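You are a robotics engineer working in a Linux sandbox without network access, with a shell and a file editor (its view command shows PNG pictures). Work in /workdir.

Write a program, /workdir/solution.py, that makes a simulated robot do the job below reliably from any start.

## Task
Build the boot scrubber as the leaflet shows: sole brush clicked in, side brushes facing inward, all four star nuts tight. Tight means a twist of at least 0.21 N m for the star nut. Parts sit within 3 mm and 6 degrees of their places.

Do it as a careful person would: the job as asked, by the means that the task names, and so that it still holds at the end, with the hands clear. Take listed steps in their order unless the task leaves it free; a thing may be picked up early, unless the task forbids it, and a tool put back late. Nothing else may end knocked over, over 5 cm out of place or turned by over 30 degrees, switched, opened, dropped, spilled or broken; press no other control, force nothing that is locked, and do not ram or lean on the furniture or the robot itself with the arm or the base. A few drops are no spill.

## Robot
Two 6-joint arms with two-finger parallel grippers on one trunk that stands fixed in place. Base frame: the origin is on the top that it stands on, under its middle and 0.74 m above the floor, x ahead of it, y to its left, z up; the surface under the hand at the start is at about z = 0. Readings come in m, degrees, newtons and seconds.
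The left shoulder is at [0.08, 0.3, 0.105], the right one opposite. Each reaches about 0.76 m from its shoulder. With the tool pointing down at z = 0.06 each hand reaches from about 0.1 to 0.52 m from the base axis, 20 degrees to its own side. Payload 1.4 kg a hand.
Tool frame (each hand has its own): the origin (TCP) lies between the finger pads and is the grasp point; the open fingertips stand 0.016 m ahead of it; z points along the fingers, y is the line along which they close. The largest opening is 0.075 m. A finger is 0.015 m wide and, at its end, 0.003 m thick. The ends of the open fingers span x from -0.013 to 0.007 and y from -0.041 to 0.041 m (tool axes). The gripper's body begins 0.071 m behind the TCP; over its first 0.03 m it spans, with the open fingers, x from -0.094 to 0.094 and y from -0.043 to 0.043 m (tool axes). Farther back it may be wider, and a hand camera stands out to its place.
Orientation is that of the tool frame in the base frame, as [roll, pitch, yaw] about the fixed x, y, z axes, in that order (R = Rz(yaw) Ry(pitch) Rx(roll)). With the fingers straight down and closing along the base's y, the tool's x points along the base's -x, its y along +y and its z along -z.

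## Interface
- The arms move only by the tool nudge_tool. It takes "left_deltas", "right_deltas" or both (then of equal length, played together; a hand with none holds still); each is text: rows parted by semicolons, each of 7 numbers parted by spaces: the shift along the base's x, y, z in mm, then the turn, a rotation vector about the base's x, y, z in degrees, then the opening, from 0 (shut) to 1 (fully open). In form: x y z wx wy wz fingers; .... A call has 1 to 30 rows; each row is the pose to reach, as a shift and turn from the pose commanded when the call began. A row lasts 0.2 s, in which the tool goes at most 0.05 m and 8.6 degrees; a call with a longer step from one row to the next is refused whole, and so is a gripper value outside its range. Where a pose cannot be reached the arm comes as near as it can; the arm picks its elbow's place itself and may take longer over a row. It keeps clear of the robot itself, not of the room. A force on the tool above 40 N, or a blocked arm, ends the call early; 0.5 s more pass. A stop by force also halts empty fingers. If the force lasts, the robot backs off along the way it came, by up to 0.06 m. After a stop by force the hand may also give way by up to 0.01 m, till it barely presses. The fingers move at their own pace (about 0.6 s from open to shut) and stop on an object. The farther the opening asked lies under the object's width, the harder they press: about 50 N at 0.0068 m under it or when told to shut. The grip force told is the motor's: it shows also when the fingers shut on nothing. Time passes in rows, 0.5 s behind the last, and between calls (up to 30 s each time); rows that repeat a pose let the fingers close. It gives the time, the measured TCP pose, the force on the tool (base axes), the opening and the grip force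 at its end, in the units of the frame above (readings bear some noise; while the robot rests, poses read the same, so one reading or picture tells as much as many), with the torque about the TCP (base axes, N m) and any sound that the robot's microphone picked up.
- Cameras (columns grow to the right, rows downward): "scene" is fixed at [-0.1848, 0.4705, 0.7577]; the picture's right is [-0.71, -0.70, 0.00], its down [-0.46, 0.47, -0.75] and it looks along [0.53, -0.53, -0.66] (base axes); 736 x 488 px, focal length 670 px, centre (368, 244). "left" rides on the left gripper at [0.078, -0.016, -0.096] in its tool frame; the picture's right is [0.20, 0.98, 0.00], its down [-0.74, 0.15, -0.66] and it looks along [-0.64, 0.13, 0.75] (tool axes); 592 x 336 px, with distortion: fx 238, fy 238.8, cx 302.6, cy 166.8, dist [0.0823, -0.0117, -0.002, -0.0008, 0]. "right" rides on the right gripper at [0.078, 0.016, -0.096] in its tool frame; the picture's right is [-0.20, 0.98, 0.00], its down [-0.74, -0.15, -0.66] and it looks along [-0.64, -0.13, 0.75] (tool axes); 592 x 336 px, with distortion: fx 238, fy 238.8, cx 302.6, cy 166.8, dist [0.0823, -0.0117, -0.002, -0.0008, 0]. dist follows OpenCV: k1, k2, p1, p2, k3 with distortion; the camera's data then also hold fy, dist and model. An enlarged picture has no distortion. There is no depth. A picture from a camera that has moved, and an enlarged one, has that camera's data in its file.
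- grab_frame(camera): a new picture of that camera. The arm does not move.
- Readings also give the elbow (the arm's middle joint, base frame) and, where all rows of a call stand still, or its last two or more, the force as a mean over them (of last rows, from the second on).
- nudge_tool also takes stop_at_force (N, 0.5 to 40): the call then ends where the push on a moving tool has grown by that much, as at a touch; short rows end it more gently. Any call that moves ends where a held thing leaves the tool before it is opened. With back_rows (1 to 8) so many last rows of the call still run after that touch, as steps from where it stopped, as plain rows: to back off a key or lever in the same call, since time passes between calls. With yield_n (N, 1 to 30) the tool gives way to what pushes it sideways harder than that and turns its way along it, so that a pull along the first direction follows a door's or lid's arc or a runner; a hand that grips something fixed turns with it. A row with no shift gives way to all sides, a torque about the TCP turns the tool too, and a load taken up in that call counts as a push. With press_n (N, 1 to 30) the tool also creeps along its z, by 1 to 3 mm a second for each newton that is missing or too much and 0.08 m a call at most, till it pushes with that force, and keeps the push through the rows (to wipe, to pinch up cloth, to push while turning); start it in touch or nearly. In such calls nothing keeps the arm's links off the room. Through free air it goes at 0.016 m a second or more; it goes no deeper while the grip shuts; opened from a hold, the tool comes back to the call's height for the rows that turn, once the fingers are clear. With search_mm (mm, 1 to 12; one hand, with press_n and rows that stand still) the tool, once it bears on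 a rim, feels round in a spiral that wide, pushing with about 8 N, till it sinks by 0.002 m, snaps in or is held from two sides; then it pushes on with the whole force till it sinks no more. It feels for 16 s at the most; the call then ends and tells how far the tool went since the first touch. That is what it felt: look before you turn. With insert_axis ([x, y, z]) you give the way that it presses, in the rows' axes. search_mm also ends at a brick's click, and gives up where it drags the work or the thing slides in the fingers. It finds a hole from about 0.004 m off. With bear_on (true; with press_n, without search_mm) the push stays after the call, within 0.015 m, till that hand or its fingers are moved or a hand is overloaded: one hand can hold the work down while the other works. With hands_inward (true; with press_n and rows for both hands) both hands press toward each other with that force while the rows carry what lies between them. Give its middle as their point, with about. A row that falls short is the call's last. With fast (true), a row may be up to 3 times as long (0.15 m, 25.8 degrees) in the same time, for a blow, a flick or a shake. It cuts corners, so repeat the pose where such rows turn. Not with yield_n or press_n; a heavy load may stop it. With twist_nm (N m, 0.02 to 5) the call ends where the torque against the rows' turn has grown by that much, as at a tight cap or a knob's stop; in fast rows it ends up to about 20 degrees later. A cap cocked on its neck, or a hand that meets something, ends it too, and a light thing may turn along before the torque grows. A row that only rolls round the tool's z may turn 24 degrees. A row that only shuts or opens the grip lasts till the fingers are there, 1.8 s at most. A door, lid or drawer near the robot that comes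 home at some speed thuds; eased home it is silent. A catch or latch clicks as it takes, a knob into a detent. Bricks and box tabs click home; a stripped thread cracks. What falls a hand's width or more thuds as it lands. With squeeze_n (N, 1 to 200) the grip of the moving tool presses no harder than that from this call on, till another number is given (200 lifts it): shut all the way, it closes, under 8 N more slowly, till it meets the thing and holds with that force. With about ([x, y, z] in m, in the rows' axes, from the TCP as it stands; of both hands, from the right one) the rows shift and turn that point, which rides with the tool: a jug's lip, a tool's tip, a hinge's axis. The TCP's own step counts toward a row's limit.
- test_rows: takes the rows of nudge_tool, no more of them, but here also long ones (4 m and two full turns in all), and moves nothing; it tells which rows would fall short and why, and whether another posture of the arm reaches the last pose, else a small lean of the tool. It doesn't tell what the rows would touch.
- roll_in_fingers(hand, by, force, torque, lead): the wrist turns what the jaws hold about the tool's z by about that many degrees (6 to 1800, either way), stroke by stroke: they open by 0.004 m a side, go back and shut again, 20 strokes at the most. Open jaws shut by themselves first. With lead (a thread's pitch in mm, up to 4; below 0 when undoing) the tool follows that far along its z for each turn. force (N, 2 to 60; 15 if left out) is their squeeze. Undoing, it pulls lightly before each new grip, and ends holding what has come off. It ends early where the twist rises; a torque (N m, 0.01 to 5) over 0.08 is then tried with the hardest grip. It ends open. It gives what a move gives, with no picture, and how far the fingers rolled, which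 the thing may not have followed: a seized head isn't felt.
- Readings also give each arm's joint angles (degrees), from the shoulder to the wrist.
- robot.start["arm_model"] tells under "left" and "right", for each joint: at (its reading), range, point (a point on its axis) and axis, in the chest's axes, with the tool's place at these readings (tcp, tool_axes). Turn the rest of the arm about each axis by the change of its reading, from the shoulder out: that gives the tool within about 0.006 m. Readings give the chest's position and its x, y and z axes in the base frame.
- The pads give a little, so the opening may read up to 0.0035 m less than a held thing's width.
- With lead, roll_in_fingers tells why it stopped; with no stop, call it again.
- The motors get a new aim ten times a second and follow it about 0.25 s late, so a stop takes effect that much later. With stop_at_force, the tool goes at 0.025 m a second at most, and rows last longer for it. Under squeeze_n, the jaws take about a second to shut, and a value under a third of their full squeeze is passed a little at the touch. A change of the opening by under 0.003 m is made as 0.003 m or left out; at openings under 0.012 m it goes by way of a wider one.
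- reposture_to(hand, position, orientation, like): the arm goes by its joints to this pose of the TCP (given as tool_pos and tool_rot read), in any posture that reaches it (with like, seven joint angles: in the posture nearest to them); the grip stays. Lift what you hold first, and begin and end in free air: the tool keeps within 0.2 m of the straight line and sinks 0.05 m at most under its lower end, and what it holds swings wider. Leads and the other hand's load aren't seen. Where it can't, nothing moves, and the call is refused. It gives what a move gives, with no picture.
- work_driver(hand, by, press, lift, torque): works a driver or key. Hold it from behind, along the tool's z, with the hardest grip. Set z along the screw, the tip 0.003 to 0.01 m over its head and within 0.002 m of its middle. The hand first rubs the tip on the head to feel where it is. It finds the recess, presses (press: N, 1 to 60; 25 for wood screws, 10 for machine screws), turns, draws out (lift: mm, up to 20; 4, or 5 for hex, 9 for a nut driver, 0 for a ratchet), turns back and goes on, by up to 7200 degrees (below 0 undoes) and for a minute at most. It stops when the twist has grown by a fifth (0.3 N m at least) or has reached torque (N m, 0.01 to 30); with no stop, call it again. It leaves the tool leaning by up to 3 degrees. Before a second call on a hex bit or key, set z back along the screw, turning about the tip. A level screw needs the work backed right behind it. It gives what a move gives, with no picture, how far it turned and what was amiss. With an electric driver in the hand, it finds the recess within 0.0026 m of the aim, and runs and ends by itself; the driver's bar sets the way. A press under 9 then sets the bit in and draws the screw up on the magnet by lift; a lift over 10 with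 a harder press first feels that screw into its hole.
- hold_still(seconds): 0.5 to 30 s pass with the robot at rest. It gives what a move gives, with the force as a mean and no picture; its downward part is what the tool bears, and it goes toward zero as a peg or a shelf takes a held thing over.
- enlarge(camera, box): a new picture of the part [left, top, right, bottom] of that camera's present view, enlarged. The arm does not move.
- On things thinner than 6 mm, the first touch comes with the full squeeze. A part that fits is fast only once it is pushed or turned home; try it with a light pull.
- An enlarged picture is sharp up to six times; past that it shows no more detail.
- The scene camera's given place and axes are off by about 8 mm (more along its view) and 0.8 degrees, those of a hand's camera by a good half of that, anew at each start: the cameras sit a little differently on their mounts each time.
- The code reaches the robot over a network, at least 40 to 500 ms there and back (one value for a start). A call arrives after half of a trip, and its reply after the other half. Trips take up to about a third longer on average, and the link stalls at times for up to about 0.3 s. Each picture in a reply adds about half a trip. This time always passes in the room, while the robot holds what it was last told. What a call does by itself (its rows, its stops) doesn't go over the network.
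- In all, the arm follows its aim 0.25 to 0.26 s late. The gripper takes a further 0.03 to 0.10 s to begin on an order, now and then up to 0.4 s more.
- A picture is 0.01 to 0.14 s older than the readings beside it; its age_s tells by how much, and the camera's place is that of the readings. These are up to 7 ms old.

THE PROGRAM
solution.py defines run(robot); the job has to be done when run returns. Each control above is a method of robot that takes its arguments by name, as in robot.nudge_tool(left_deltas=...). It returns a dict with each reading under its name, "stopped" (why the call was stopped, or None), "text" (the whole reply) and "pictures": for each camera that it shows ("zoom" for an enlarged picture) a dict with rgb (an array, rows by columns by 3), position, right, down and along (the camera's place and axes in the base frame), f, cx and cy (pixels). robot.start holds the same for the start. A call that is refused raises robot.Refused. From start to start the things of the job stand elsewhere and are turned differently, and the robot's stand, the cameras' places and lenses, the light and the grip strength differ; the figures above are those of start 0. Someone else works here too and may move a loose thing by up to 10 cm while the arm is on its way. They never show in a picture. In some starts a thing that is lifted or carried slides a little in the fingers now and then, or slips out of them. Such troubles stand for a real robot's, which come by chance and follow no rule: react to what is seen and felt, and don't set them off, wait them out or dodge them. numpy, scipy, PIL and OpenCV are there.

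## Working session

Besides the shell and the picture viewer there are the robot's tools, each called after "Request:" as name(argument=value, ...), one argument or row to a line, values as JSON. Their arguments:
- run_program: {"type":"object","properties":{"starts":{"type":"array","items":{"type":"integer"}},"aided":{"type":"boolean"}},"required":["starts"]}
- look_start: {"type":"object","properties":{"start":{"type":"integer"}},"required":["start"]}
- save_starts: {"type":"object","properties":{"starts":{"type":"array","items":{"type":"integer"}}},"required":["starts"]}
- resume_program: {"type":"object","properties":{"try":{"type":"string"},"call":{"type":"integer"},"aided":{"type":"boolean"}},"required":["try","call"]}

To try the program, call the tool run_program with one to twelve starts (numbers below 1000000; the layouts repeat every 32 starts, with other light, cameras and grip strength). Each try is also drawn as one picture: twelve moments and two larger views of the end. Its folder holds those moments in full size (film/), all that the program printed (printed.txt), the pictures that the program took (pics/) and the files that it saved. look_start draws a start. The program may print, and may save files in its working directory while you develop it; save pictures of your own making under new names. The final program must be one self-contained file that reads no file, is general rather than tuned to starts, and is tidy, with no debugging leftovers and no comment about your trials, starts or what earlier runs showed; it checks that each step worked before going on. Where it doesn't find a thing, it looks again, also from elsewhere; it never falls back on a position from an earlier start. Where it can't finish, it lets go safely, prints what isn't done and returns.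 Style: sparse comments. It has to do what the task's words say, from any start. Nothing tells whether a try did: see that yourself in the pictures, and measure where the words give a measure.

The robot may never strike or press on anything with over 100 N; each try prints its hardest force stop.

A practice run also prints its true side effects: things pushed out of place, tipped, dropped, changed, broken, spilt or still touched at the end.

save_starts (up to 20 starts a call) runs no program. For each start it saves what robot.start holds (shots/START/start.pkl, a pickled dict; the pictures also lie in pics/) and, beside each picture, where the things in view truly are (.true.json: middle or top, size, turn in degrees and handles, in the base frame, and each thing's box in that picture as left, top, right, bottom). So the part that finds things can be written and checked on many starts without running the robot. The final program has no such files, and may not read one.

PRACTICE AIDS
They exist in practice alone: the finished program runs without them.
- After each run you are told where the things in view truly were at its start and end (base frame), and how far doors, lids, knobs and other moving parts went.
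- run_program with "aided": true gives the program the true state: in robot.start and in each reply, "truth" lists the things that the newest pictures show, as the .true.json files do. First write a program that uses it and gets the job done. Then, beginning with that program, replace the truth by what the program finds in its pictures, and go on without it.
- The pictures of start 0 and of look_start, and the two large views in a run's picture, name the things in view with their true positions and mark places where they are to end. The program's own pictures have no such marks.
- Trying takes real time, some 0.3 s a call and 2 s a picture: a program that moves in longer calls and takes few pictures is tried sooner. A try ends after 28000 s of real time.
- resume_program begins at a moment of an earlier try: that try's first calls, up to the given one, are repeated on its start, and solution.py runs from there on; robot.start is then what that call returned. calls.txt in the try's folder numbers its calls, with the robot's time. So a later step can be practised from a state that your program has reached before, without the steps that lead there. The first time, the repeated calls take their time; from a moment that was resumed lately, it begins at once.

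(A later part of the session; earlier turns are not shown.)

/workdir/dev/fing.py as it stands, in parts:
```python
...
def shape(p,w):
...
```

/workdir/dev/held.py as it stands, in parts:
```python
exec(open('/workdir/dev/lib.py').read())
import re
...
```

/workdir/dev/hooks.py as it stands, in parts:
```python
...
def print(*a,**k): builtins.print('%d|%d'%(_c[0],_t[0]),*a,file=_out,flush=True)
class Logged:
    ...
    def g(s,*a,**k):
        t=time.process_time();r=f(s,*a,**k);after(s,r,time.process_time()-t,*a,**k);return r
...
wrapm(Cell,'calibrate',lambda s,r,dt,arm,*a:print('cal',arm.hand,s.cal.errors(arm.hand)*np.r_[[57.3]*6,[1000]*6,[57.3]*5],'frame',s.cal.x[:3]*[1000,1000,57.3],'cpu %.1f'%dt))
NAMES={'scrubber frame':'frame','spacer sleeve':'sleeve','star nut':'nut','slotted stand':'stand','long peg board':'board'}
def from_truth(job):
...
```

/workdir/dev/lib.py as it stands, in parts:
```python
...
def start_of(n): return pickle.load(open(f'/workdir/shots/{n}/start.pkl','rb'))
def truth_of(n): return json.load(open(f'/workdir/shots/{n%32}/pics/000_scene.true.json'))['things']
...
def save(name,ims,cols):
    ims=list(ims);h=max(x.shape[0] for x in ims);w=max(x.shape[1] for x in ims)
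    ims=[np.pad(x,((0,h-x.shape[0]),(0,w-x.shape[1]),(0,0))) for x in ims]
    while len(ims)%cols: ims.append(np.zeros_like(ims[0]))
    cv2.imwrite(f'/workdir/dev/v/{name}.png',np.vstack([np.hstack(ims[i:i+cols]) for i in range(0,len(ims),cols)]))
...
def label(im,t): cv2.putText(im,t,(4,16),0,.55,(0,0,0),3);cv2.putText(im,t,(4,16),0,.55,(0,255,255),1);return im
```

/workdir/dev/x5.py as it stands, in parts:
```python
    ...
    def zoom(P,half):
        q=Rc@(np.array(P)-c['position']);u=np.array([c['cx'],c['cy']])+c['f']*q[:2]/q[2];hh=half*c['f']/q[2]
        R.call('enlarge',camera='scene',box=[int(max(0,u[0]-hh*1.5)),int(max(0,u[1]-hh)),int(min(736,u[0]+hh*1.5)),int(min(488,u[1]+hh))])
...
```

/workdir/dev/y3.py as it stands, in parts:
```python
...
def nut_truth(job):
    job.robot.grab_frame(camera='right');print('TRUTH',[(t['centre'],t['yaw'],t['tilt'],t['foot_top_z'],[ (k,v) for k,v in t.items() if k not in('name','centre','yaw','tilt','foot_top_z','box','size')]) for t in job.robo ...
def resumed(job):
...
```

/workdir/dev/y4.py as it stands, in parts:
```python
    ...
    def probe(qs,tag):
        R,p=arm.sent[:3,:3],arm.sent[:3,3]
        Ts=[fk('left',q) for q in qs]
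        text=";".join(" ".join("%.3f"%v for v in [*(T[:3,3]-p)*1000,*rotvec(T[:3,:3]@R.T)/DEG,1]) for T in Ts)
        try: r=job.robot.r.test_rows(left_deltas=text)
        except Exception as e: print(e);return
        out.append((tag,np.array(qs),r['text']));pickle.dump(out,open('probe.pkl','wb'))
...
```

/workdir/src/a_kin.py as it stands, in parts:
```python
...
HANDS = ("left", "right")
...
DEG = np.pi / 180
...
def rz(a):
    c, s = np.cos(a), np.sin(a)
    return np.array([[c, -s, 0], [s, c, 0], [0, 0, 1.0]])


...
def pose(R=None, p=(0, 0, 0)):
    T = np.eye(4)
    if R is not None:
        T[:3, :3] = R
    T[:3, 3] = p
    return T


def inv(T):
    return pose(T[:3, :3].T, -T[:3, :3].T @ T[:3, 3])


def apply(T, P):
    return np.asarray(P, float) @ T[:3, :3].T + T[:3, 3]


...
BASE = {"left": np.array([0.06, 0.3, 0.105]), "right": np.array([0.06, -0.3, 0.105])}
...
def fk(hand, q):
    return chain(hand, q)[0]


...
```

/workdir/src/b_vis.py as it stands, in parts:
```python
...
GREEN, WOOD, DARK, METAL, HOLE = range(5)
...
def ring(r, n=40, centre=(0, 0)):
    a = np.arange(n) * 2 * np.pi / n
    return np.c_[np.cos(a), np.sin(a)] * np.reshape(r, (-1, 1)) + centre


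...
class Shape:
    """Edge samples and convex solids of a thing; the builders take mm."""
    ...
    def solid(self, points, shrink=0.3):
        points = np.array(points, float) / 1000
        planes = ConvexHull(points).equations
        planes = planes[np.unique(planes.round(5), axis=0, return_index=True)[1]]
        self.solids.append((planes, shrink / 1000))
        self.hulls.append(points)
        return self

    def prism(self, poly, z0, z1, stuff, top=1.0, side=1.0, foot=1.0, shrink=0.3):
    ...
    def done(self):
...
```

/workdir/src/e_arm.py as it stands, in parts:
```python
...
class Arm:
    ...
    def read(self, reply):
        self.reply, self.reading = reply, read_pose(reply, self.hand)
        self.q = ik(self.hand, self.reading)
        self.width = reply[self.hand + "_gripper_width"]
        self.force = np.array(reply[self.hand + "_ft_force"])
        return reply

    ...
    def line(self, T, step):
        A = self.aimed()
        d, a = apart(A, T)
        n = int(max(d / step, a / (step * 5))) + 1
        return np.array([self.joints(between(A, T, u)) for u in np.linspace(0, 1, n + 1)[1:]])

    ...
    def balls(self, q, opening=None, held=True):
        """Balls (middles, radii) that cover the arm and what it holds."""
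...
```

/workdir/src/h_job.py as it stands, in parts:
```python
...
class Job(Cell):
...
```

```bash
cd /workdir && cat > dev/guard.py <<'EOF'
exec(open('/workdir/dev/lib.py').read())
import re,collections
P=pickle.load(open('/workdir/runs/020_start5/probe.pkl','rb'))
print(collections.Counter(re.sub(r'[\d.]+','N',t)[:200] for _,_,t in P).most_common(12))
rows=[]
for tag,qs,t in P:
    m=re.findall(r'row (\d+): ([^;)]*)',t)
    bad={int(a)-1:b for a,b in m}
    first=min(bad) if bad else None
    rows.append((tag,qs,first,bad.get(first)))
for tag,qs,first,why in rows:
    if first is None or tag!='base': continue
    T=fk('left',qs[first]);lean=np.arcsin(np.hypot(T[0,2],T[1,2]))/DEG
    print(tag,first,len(qs),(T[:3,3]-[.06,.3,0])*1000,'q',qs[first]/DEG,why[:40])
EOF
python3 dev/guard.py | head -90
```

```text
[('every row is in reach', 46), ("left hand would fall short: row N, N, N, N (row N: the arm would meet the robot's body; short by N m and N degrees; no clear posture reaches the last pose from here; it does with the tool turned by [N", 12), ("left hand would fall short: row N, N, N, N (row N: the arm would meet the robot's body; short by N m and N degrees; no clear posture reaches the last pose from here)", 10), ("left hand would fall short: row N, N, N, N, N, N, N, N, N, N, N, N, N, N (row N: the arm would meet the robot's body; short by N m and N degrees; no clear posture reaches the last pose from here)", 10), ("left hand would fall short: row N, N, N, N, N, N, N, N, N (row N: the arm would meet the robot's body; short by N m and N degrees; no clear posture reaches the last pose from here)", 8), ("left hand would fall short: row N, N, N, N, N (row N: the arm would meet the robot's body; short by N m and N degrees; no clear posture reaches the last pose from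 here)", 7), ("left hand would fall short: row N, N, N, N (row N: the arm would meet the robot's body; short by N m and N degrees; no clear posture reaches the last pose from here; it does with the tool turned by [-", 7), ("left hand would fall short: row N, N (row N: the arm would meet the robot's body; short by N m and N degrees; no clear posture reaches the last pose from here)", 6), ("left hand would fall short: row N (row N: the arm would meet the robot's body; short by N m and N degrees; no clear posture reaches the last pose from here)", 6), ("left hand would fall short: row N, N, N, N, N (row N: the arm would meet the robot's body; short by N m and N degrees; no clear posture reaches the last pose from here; it does with the tool turned by", 6), ("left hand would fall short: row N, N (row N: the arm would meet the robot's body; short by N m and N degrees; no clear posture reaches the last pose from here; it does with the tool turned by [-N, N, ", 6), ("left hand would fall short: row N, N, N, N, N, N, N, N, N, N, N, N, N, N, N (row N: the arm would meet the robot's body; short by N m and N degrees; no clear posture reaches the last pose from here)", 6)]
base 22 26 [124.  -0.  60.] q [  6.15 -30.09 140.37  77.23 -18.15 112.92] the arm would meet the robot's body
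base 25 26 [100.   0.  30.] q [ 37.53  -9.13 144.39  64.75 -13.24 -32.18] the arm would meet the robot's body
base 21 26 [132.   0.  60.] q [-31.96 -40.57 147.67  68.68  38.7  -83.26] the arm would meet the robot's body
base 24 26 [108.   0. 100.] q [  2.79 -37.55 134.11  85.12  12.95 -97.47] the arm would meet the robot's body
base 23 26 [116.   0.  18.] q [  3.88  -6.13 139.53  59.25  -1.24  -5.52] the arm would meet the robot's body
base 22 26 [124.   0.  18.] q [ -3.84 -43.77 155.72  50.35  10.11 -28.81] the arm would meet the robot's body
base 21 26 [132.  -0.  60.] q [ 16.96 -33.91 142.78  71.25   1.85 -93.63] the arm would meet the robot's body
base 24 25 [108.   0. 100.] q [ 13.3  -36.88 134.29  85.68 -23.    97.86] the arm would meet the robot's body
base 14 26 [188.  -0.  30.] q [ -1.19 -31.91 150.18  36.4    3.02  -6.34] the arm would meet the robot's body
base 22 26 [124.   0.  60.] q [ 23.25 -30.15 142.07  69.4   -3.01 -66.29] the arm would meet the robot's body
base 17 26 [164.   0.  60.] q [ 21.55 -47.93 151.79  49.73 -31.73  46.63] the arm would meet the robot's body
base 21 26 [132.   0.  30.] q [ -0.09 -35.83 149.92  51.94   5.51 -21.1 ] the arm would meet the robot's body
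base 19 26 [148.   0.  30.] q [ -6.02 -13.23 138.57  55.93   0.44  18.9 ] the arm would meet the robot's body
base 17 26 [164.   0.  30.] q [-16.41 -47.7  157.99  41.28  25.26 -38.25] the arm would meet the robot's body
base 24 26 [108.   0.  30.] q [ 35.61 -14.13 145.45  63.36 -12.38 -39.3 ] the arm would meet the robot's body
base 22 26 [124.   0.  30.] q [ -20.45  -27.07  147.22   69.49   28.65 -109.51] the arm would meet the robot's body
base 23 26 [116.   0.  30.] q [-17.44  -1.42 136.1   65.03   7.09  19.02] the arm would meet the robot's body
base 22 26 [124.   0.  60.] q [-31.83 -31.5  144.07  70.3    8.38  71.  ] the arm would meet the robot's body
base 24 26 [108.  -0.  18.] q [  0.94 -42.03 154.55  56.74 -11.4   46.16] the arm would meet the robot's body
base 22 26 [124.   0.  18.] q [-18.94 -29.56 150.84  58.55  -0.53  71.79] the arm would meet the robot's body
base 18 26 [156.   0. 100.] q [  1.2  -34.91 134.06  62.41  -4.81  14.13] the arm would meet the robot's body
base 16 26 [172.   0. 140.] q [  0.02 -53.55 137.24  54.49  -0.03   0.03] the arm would meet the robot's body
base 11 26 [212.   0. 100.] q [  5.17 -43.99 144.32  39.15  -9.45  10.87] the arm would meet the robot's body
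base 13 26 [196.  -0.  60.] q [ -1.69 -34.06 144.83  41.45   3.95  -7.45] the arm would meet the robot's body
base 12 26 [204.   0.  60.] q [  5.35 -32.46 144.47  40.36 -12.19  21.97] the arm would meet the robot's body
base 25 26 [100.   0. 100.] q [ 24.94 -17.42 130.12  82.4   -7.8  -26.7 ] the arm would meet the robot's body
base 22 26 [124.   0.  18.] q [ -30.82  -26.33  151.49   65.96   35.83 -108.57] the arm would meet the robot's body
base 22 26 [124.   0.  30.] q [  7.61 -32.01 148.14  59.78   7.57 -61.55] the arm would meet the robot's body
base 20 26 [140.   0.  30.] q [ 30.91 -36.76 153.49  58.9  -39.44  83.13] the arm would meet the robot's body
base 24 26 [108.   0. 100.] q [  3.32 -37.67 134.16  84.82  12.66 -95.96] the arm would meet the robot's body
base 23 26 [116.   0.  60.] q [ -3.84 -41.77 144.95  66.07  14.53 -52.88] the arm would meet the robot's body
base 21 26 [132.  -0.  30.] q [ 20.63 -31.66 149.21  62.5   -0.9  -86.56] the arm would meet the robot's body
base 22 26 [124.   0.  60.] q [ -0.53 -36.75 143.08  65.31 -11.71  54.08] the arm would meet the robot's body
base 24 26 [108.  -0.  30.] q [-23.33 -21.69 145.94  61.99   5.15  39.44] the arm would meet the robot's body
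base 23 26 [116.   0.  60.] q [ -0.65 -39.36 144.06  65.66 -10.53  47.13] the arm would meet the robot's body
base 21 26 [132.   0.  30.] q [  1.45 -31.3  147.58  60.98  13.41 -78.33] the arm would meet the robot's body
base 24 26 [108.   0.  60.] q [ -9.46 -10.9  133.89  71.51   3.06  11.65] the arm would meet the robot's body
base 22 26 [124.   0.  18.] q [ 13.27 -28.95 150.02  57.05   3.62 -62.52] the arm would meet the robot's body
base 24 26 [108.   0.  18.] q [-48.62 -14.49 151.5   59.72  17.89  45.64] the arm would meet the robot's body
base 22 26 [124.   0.  30.] q [  6.98 -40.13 151.43  57.7  -17.62  57.28] the arm would meet the robot's body
base 24 25 [108.   0. 100.] q [ 14.76 -36.04 134.11  86.65 -23.75 101.59] the arm would meet the robot's body
base 19 26 [148.   0.  60.] q [ -0.54 -17.92 134.21  62.06  -0.06   2.03] the arm would meet the robot's body
base 21 25 [132.   0.  60.] q [ -37.66  -30.52  145.36   75.43   42.36 -105.05] the arm would meet the robot's body
base 12 26 [204.   0.  30.] q [ -1.13 -39.96 157.09  26.23   2.14  -2.88] the arm would meet the robot's body
base 24 26 [108.  -0.  60.] q [-12.43 -27.59 140.34  68.03   0.45  29.9 ] the arm would meet the robot's body
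base 23 24 [116.  -0. 100.] q [-38.55 -39.38 138.45  85.61  39.57 -97.34] the arm would meet the robot's body
base 22 26 [124.   0.  30.] q [ -8.31 -41.42 151.99  57.3   18.38 -55.71] the arm would meet the robot's body
base 24 26 [108.  -0. 100.] q [ 38.45 -30.09 135.75  81.89 -10.99 -55.18] the arm would meet the robot's body
base 19 26 [148.   0.  30.] q [  0.19 -30.3  147.59  49.07   4.34 -17.31] the arm would meet the robot's body
base 21 26 [132.   0.  60.] q [ 42.19 -27.77 145.73  69.1  -17.44 -67.57] the arm would meet the robot's body
base 22 26 [124.   0.  60.] q [ -0.22 -36.54 142.94  66.64  13.32 -62.12] the arm would meet the robot's body
base 16 26 [172.   0.  18.] q [-17.07 -54.82 165.17  32.79  24.91 -29.32] the arm would meet the robot's body
base 25 26 [100.   0.  18.] q [  7.7  -11.96 143.68  59.45  -1.99  -9.98] the arm would meet the robot's body
base 24 26 [108.   0. 100.] q [-39.78 -32.67 136.65  82.25  10.97  60.15] the arm would meet the robot's body
base 22 26 [124.   0.  30.] q [ 14.46 -27.11 146.53  69.66 -24.27 111.23] the arm would meet the robot's body
base 23 26 [116.   0.  18.] q [ 38.13 -12.8  148.    58.87 -14.47 -44.91] the arm would meet the robot's body
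base 22 26 [124.   0.  60.] q [  7.76 -43.71 146.03  62.89 -16.7   47.43] the arm would meet the robot's body
base 13 26 [196.   0.  18.] q [ -0.31 -27.62 150.9   31.98   0.85  -1.84] the arm would meet the robot's body
base 21 26 [132.   0.  30.] q [ -0.86 -32.52 148.15  59.4   14.71 -71.09] the arm would meet the robot's body
base 21 26 [132.   0.  18.] q [   7.04  -30.14  150.05   62.55    8.89 -105.55] the arm would meet the robot's body
base 24 26 [108.  -0.  30.] q [ 28.29 -19.07 145.75  62.6   -7.95 -40.28] the arm would meet the robot's body
base 24 25 [108.   0. 100.] q [ -3.75 -36.79 133.87  85.67  16.99 -99.3 ] the arm would meet the robot's body
base 25 26 [100.   0. 100.] q [ 38.36 -20.48 133.54  83.15 -12.6  -36.89] the arm would meet the robot's body
base 21 26 [132.   0.  60.] q [ 17.05 -34.46 143.02  71.63   1.72 -96.58] the arm would meet the robot's body
base 12 26 [204.   0.  30.] q [  0.92 -31.85 151.4   30.83  -2.1    3.69] the arm would meet the robot's body
base 22 26 [124.   0.  18.] q [-14.09 -31.68 151.17  59.79  -4.53  80.91] the arm would meet the robot's body
base 24 25 [108.  -0. 100.] q [-26.17 -39.11 136.19  85.55  30.84 -95.12] the arm would meet the robot's body
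base 21 26 [132.  -0.  30.] q [-10.87  -9.37 137.78  60.22   3.26  20.55] the arm would meet the robot's body
base 22 26 [124.   0.  60.] q [-14.26 -33.1  142.11  69.88  -4.07  74.8 ] the arm would meet the robot's body
base 21 26 [132.   0.  60.] q [-14.59 -34.34 142.72  72.25  -3.43 100.36] the arm would meet the robot's body
base 22 26 [124.   0.  30.] q [ 16.9  -30.31 148.09  67.27 -26.67 101.15] the arm would meet the robot's body
base 14 26 [188.  -0.  18.] q [ 12.93 -50.35 165.03  25.79 -20.46  22.96] the arm would meet the robot's body
base 22 26 [124.  -0.  60.] q [  6.33 -34.19 142.02  71.96  10.26 -88.83] the arm would meet the robot's body
base 24 26 [108.  -0. 100.] q [  9.95 -37.72 134.42  80.96   7.99 -73.56] the arm would meet the robot's body
base 22 26 [124.   0.  30.] q [  0.18 -32.44 148.05  65.35 -14.92  93.72] the arm would meet the robot's body
base 17 26 [164.   0.  18.] q [ -2.64 -14.45 141.42  48.2   -1.28  14.85] the arm would meet the robot's body
base 22 26 [124.   0.  18.] q [-11.19 -33.85 151.83  60.19  22.81 -85.29] the arm would meet the robot's body
base 18 26 [156.   0.  60.] q [ -3.67 -41.27 146.43  51.31   8.07 -17.86] the arm would meet the robot's body
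base 19 26 [148.  -0.  60.] q [ 32.19 -52.03 153.42  57.06 -40.27  58.58] the arm would meet the robot's body
base 22 26 [124.   0.  30.] q [  3.61 -27.22 146.2   55.51   1.65 -16.64] the arm would meet the robot's body
base 24 26 [108.  -0.  30.] q [-22.58 -10.56 141.5   63.34   7.47  27.06] the arm would meet the robot's body
base 24 26 [108.   0. 100.] q [ 33.14 -27.76 134.08  81.18  -8.95 -49.75] the arm would meet the robot's body
base 22 26 [124.  -0.  30.] q [  0.43 -32.69 148.15  64.87  14.51 -91.34] the arm would meet the robot's body
base 21 26 [132.   0.  18.] q [ -9.29 -19.08 145.19  53.55  -0.2   29.83] the arm would meet the robot's body
base 13 25 [196.   0.  30.] q [ -1.77 -48.41 161.31  26.13   3.    -3.45] the arm would meet the robot's body
base 25 26 [100.   0.  18.] q [-40.1   -9.47 147.52  60.87  13.89  35.  ] the arm would meet the robot's body
base 16 26 [172.  -0.  18.] q [ -7.61 -49.86 162.08  32.75  12.23 -16.81] the arm would meet the robot's body
base 20 26 [140.   0.  30.] q [ 14.92 -30.61 148.16  62.83   2.57 -98.25] the arm would meet the robot's body
base 16 26 [172.   0.  18.] q [-13.75 -50.5  162.86  33.27  21.16 -27.83] the arm would meet the robot's body
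```

```bash
cd /workdir && cat > dev/guard.py <<'EOF'
exec(open('/workdir/dev/lib.py').read())
import re,collections
P=pickle.load(open('/workdir/runs/020_start5/probe.pkl','rb'))
class R: start=start_of(5)
job=Job(R);arm=job.arms['left'];job.cal.x[:]=0
base=Shape().prism(ring(50,12,(60,300)),0,150,METAL,0,0,0).done()
pole=Shape().solid([[x + dx, y, z] for x, y in ring(30, 8) for dx, z in ((0, 30), (-160, 543))]).prism(ring(48, 12), 0, 35, METAL, 0, 0, 0).done()
for want,shape in(('base',base),('pole',pole)):
  res=[]
  for tag,qs,t in P:
    if tag!=want: continue
    m=re.search(r'row (\d+): the arm would meet',t);first=int(m[1])-1 if m else None
    def gap(q):
        B,r=arm.balls(q,.075);B,r=B[:-9],r[:-9];g=[shape.gap(B[i:i+1],r[i:i+1],.2) for i in range(len(r))];i=int(np.argmin(g))
        return g[i]*1000,apply(inv(fk('left',q)),B[i])*1000,B[i]*1000
    if first is None: res.append((min(gap(q)[0] for q in qs[::3]),'ok'))
    elif first>0: g=gap(qs[first]);res.append((g[0],'bad',round(gap(qs[first-1])[0]),g[1].round(),g[2].round()))
    else: res.append((gap(qs[0])[0],'bad0'))
  res.sort(key=lambda r:-r[0]);bad=[r for r in res if r[1]=='bad']
  print(want,len(bad),'ok min',[round(r[0]) for r in res if r[1]=='ok'][-10:],'bad0',[round(r[0]) for r in res if r[1]=='bad0'])
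  for r in bad[:14]+bad[14::8]: print('  ',round(r[0]),*r[2:])
EOF
python3 dev/guard.py | head -90
```

```text
base 96 ok min [19, 19, 18, 17, 16, 15, 14, -1, -4, -12] bad0 []
   27 33 [ -44.    0. -175.] [161. 266. 196.]
   24 31 [ 78. -16. -96.] [150. 324. 104.]
   20 28 [ 78. -16. -96.] [145. 271. 108.]
   19 26 [ -7. -50. -56.] [138. 278. 116.]
   19 27 [ -7.  50. -56.] [141. 308.  86.]
   18 26 [ 78. -16. -96.] [145. 281.  73.]
   18 26 [ 78. -16. -96.] [145. 279.  60.]
   18 26 [ 78. -16. -96.] [148. 291.  75.]
   18 26 [ 78. -16. -96.] [149. 304. 120.]
   18 26 [ -6. -50. -56.] [141. 295.  77.]
   18 26 [ -7.  51. -56.] [141. 302.  86.]
   17 25 [ -7.  51. -56.] [136. 322.  84.]
   16 23 [ -44.    0. -175.] [159. 273. 181.]
   16 23 [ -7.  50. -56.] [136. 316.  86.]
   16 21 [ 78. -16. -96.] [106. 374.  92.]
   14 21 [-44.  50. -56.] [130. 328.  85.]
   11 19 [-44. -51. -56.] [132. 289. 100.]
   10 18 [ -7. -50. -56.] [134. 302.  74.]
   9 17 [-63.  51. -56.] [125. 330.  83.]
   7 14 [ 78. -16. -96.] [136. 311. 148.]
   4 10 [  54.    0. -102.] [ 96. 248.  96.]
   0 8 [ 78. -16. -96.] [125. 327. 144.]
   -3 0 [ 78. -16. -96.] [ 87. 362.  89.]
   -5 3 [-21.  49. -43.] [117. 303. 146.]
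   -11 -9 [ 78. -16. -96.] [110. 284. 160.]
pole 71 ok min [19, 7] bad0 []
   70 79 [ 78. -16. -96.] [ 49. -46. 237.]
   51 59 [ 78. -16. -96.] [ 67. -36. 121.]
   34 43 [ 78. -16. -96.] [ 41. -29. 155.]
   18 27 [-82.  50. -56.] [ 38. -19.  93.]
   16 18 [ 78. -16. -96.] [53. 13. 72.]
   16 22 [ 78. -16. -96.] [-26. -64. 158.]
   14 21 [-82. -50. -56.] [ 40. -14.  79.]
   13 15 [ -7.  50. -56.] [-17. -56.  86.]
   13 20 [-35. -45. -22.] [64. 18. 49.]
   11 18 [ -7. -50. -56.] [ -8.  10. 227.]
   11 20 [ -7. -50. -56.] [ 20. -31. 107.]
   9 14 [-35. -45. -22.] [55. 21. 51.]
   9 14 [  5. -40.  13.] [52. 11. 46.]
   9 9 [ 5. 39. 14.] [29. 46. 47.]
   9 10 [  4. -40.  13.] [ 43. -18.  47.]
   6 12 [ -6. -50. -56.] [-16.  10. 234.]
   3 10 [-12.  40.  14.] [  6.   7. 117.]
   2 10 [  1. -43. -13.] [ 53. -14.  41.]
   1 8 [-12.  40.  13.] [ 27. -43.  16.]
   -2 7 [ 78. -16. -96.] [ 18. -25. 106.]
   -5 1 [ 78. -16. -96.] [-34.   4. 288.]
   -15 -15 [ 78. -16. -96.] [-26.  36. 114.]
```

```bash
cd /workdir && python3 - <<'EOF'
exec(open('/workdir/dev/lib.py').read())
ims=[label(start_of(n)['pictures']['scene']['rgb'][:,:,::-1].copy(),str(n)) for n in (0,3,4,7,12,19)]
save('out',ims,2)
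EOF
ls runs/017_start5/pics | head -60 | tr '\n' ' '; ls runs; cat shots/0/pics/000_scene.true.json | head -c 1500
```

```text
000_left.json 000_left.png 000_right.json 000_right.png 000_scene.json 000_scene.png 001_scene.json 001_scene.png 003_left.json 003_left.png 006_right.json 006_right.png 007_scene.json 007_scene.png 008_scene.json 008_scene.png 009_zoom.json 009_zoom.png 013_left.json 013_left.png 015_left.json 015_left.png 018_left.json 018_left.png 020_left.json 020_left.png 023_left.json 023_left.png 025_left.json 025_left.png 028_left.json 028_left.png 032_right.json 032_right.png 034_right.json 034_right.png 037_right.json 037_right.png 039_right.json 039_right.png 042_right.json 042_right.png 044_right.json 044_right.png 047_right.json 047_right.png 054_left.json 054_left.png 002_start1
004_start0
005_start0
006_start0
007_start13
007_start16
007_start18
007_start21
008_start10
008_start13
008_start21
008_start3
009_start10
009_start3
010_start3
011_start2
012_start5
013_start10
013_start2
014_start1
014_start10
014_start2
015_start1
015_start14
015_start8
016_start1
016_start10
016_start14
016_start2
017_start14
017_start2
017_start5
017_start8
018_start14
019_start14
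020_start5
{"time_s": 0.0, "things": [{"name": "scrubber frame", "centre": [0.278, -0.063, 0.058], "size": [0.25, 0.225, 0.115], "yaw": 108.0, "tilt": 0, "foot_top_z": [0.0, 0.115], "box": [287, 207, 481, 391]}, {"name": "side brush", "centre": [0.288, 0.276, 0.022], "size": [0.052, 0.176, 0.044], "yaw": -77.0, "tilt": 1, "foot_top_z": [0.0, 0.044], "box": [131, 385, 232, 487]}, {"name": "side brush", "centre": [0.229, -0.37, 0.022], "size": [0.052, 0.176, 0.044], "yaw": -177.0, "tilt": 1, "foot_top_z": [0.0, 0.044], "box": [487, 183, 562, 262]}, {"name": "scraper bar", "centre": [0.45, 0.281, 0.031], "size": [0.16, 0.005, 0.045], "yaw": -78.0, "tilt": 0, "foot_top_z": [0.009, 0.054], "box": [74, 342, 145, 413]}, {"name": "spacer sleeve", "centre": [0.528, 0.278, 0.019], "size": [0.018, 0.018, 0.038], "yaw": 0.0, "tilt": 0, "foot_top_z": [0.0, 0.038], "box": [94, 327, 111, 349]}, {"name": "spacer sleeve", "centre": [0.452, 0.12, 0.019], "size": [0.018, 0.018, 0.038], "yaw": -143.0, "tilt": 0, "foot_top_z": [0.0, 0.038]}, {"name": "spacer sleeve", "centre": [0.306, -0.331, 0.019], "size": [0.018, 0.018, 0.038], "yaw": -34.0, "tilt": 0, "foot_top_z": [0.0, 0.038], "box": [473, 203, 486, 225]}, {"name": "spacer sleeve", "centre": [0.603, -0.33, 0.019], "size": [0.018, 0.018, 0.038], "yaw": 88.0, "tilt": 0, "foot_top_z": [0.0, 0.038], "box": [355, 137, 364, 158]}, {"name": "sole brush", "centre": [0.263, 0.161, 0.023], "size": [0.054, 0.16, 0.046], "yaw": -82.0, "tilt": 0, "foot_top_z": [0.
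```

View /workdir/dev/v/out.png

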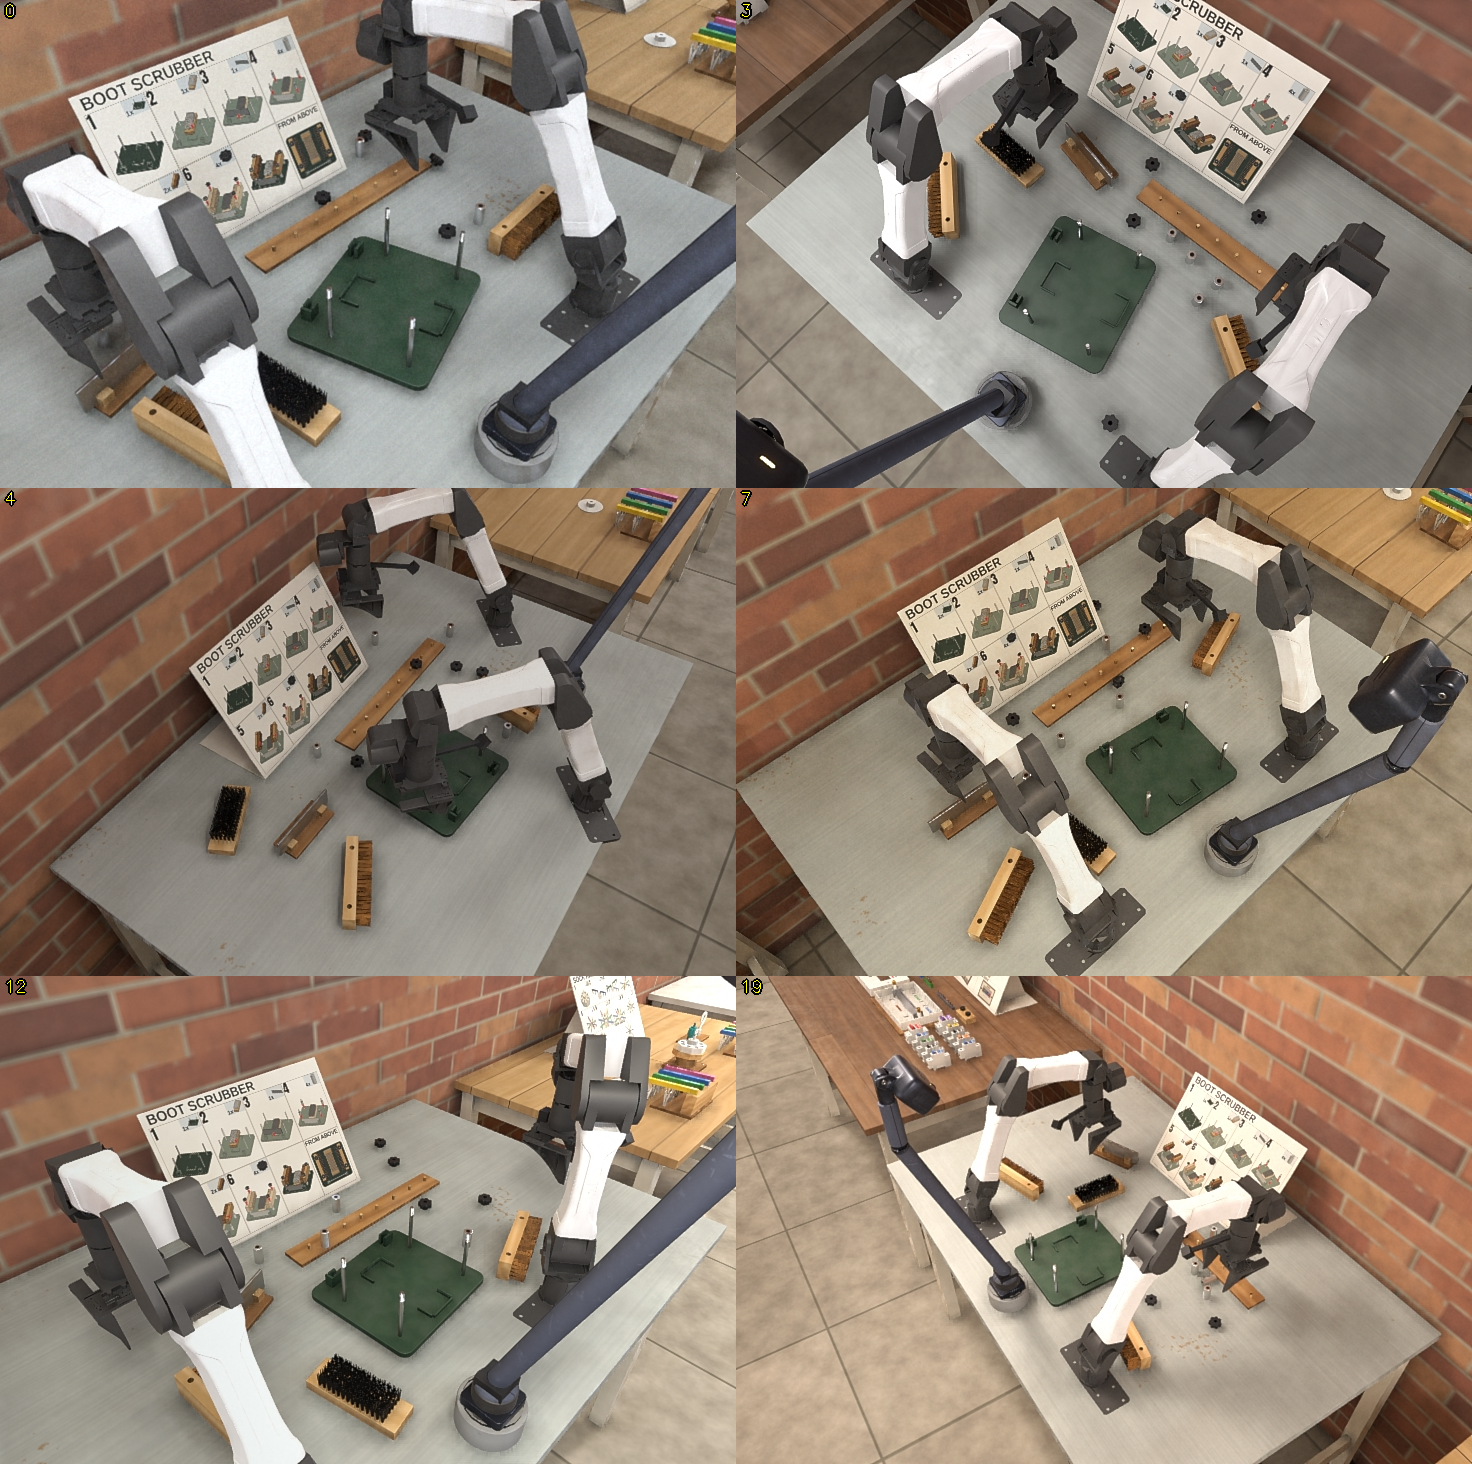

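```bash
cd /workdir && python3 - <<'EOF'
exec(open('/workdir/dev/lib.py').read())
im=np.full((600,1000,3),255,np.uint8)
def P(x,y): return (int(500-y*600),int(540-x*600))
dl=[]
for n in range(32):
    for t in truth_of(n):
        T=pose(rz(t['yaw']*DEG),[*t['centre'][:2],0]);h=np.array(t['size'][:2])/2
        col={'scrubber frame':(0,120,0),'side brush':(0,120,220),'slotted stand':(120,120,120),'spacer sleeve':(255,0,0),'sole brush':(0,0,0),'star nut':(0,0,255),'leaflet':(200,0,200)}.get(t['name'])
        if t['name']=='leaflet':
            pts=apply(T,[[x,-h[1],0] for x in np.linspace(-h[0],h[0],30)]);cv2.line(im,P(*pts[0,:2]),P(*pts[-1,:2]),col,1)
            dl.append((round(min(np.linalg.norm(pts[:,:2]-BASE[k][:2],axis=1).min() for k in HANDS),3),n,t['size']))
        elif col: cv2.circle(im,P(*t['centre'][:2]),3,col,-1)
for k in HANDS:
    for r in(.076,.4,.6): cv2.circle(im,P(*BASE[k][:2]),int(r*600),(0,0,0),1)
for x in np.arange(0,.9,.1): cv2.putText(im,'%.1f'%x,P(x,.82),0,.4,(0,0,0))
cv2.imwrite('dev/v/out.png',im);print(sorted(dl)[:8])
print(cv2.imread('runs/017_start5/pics/009_zoom.png').shape, [cv2.imread(f).shape for f in glob.glob('runs/016_start14/pics/*zoom.png')][:6])
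EOF
```

```text
[(np.float64(0.366), 22, [0.42, 0.193, 0.265]), (np.float64(0.395), 4, [0.42, 0.193, 0.265]), (np.float64(0.473), 5, [0.42, 0.193, 0.265]), (np.float64(0.474), 21, [0.42, 0.193, 0.265]), (np.float64(0.492), 18, [0.42, 0.193, 0.265]), (np.float64(0.499), 13, [0.42, 0.193, 0.265]), (np.float64(0.516), 29, [0.42, 0.193, 0.265]), (np.float64(0.523), 16, [0.42, 0.193, 0.265])]
(488, 736, 3) [(335, 592, 3), (335, 592, 3), (335, 592, 3), (335, 592, 3), (335, 592, 3), (335, 592, 3)]
```

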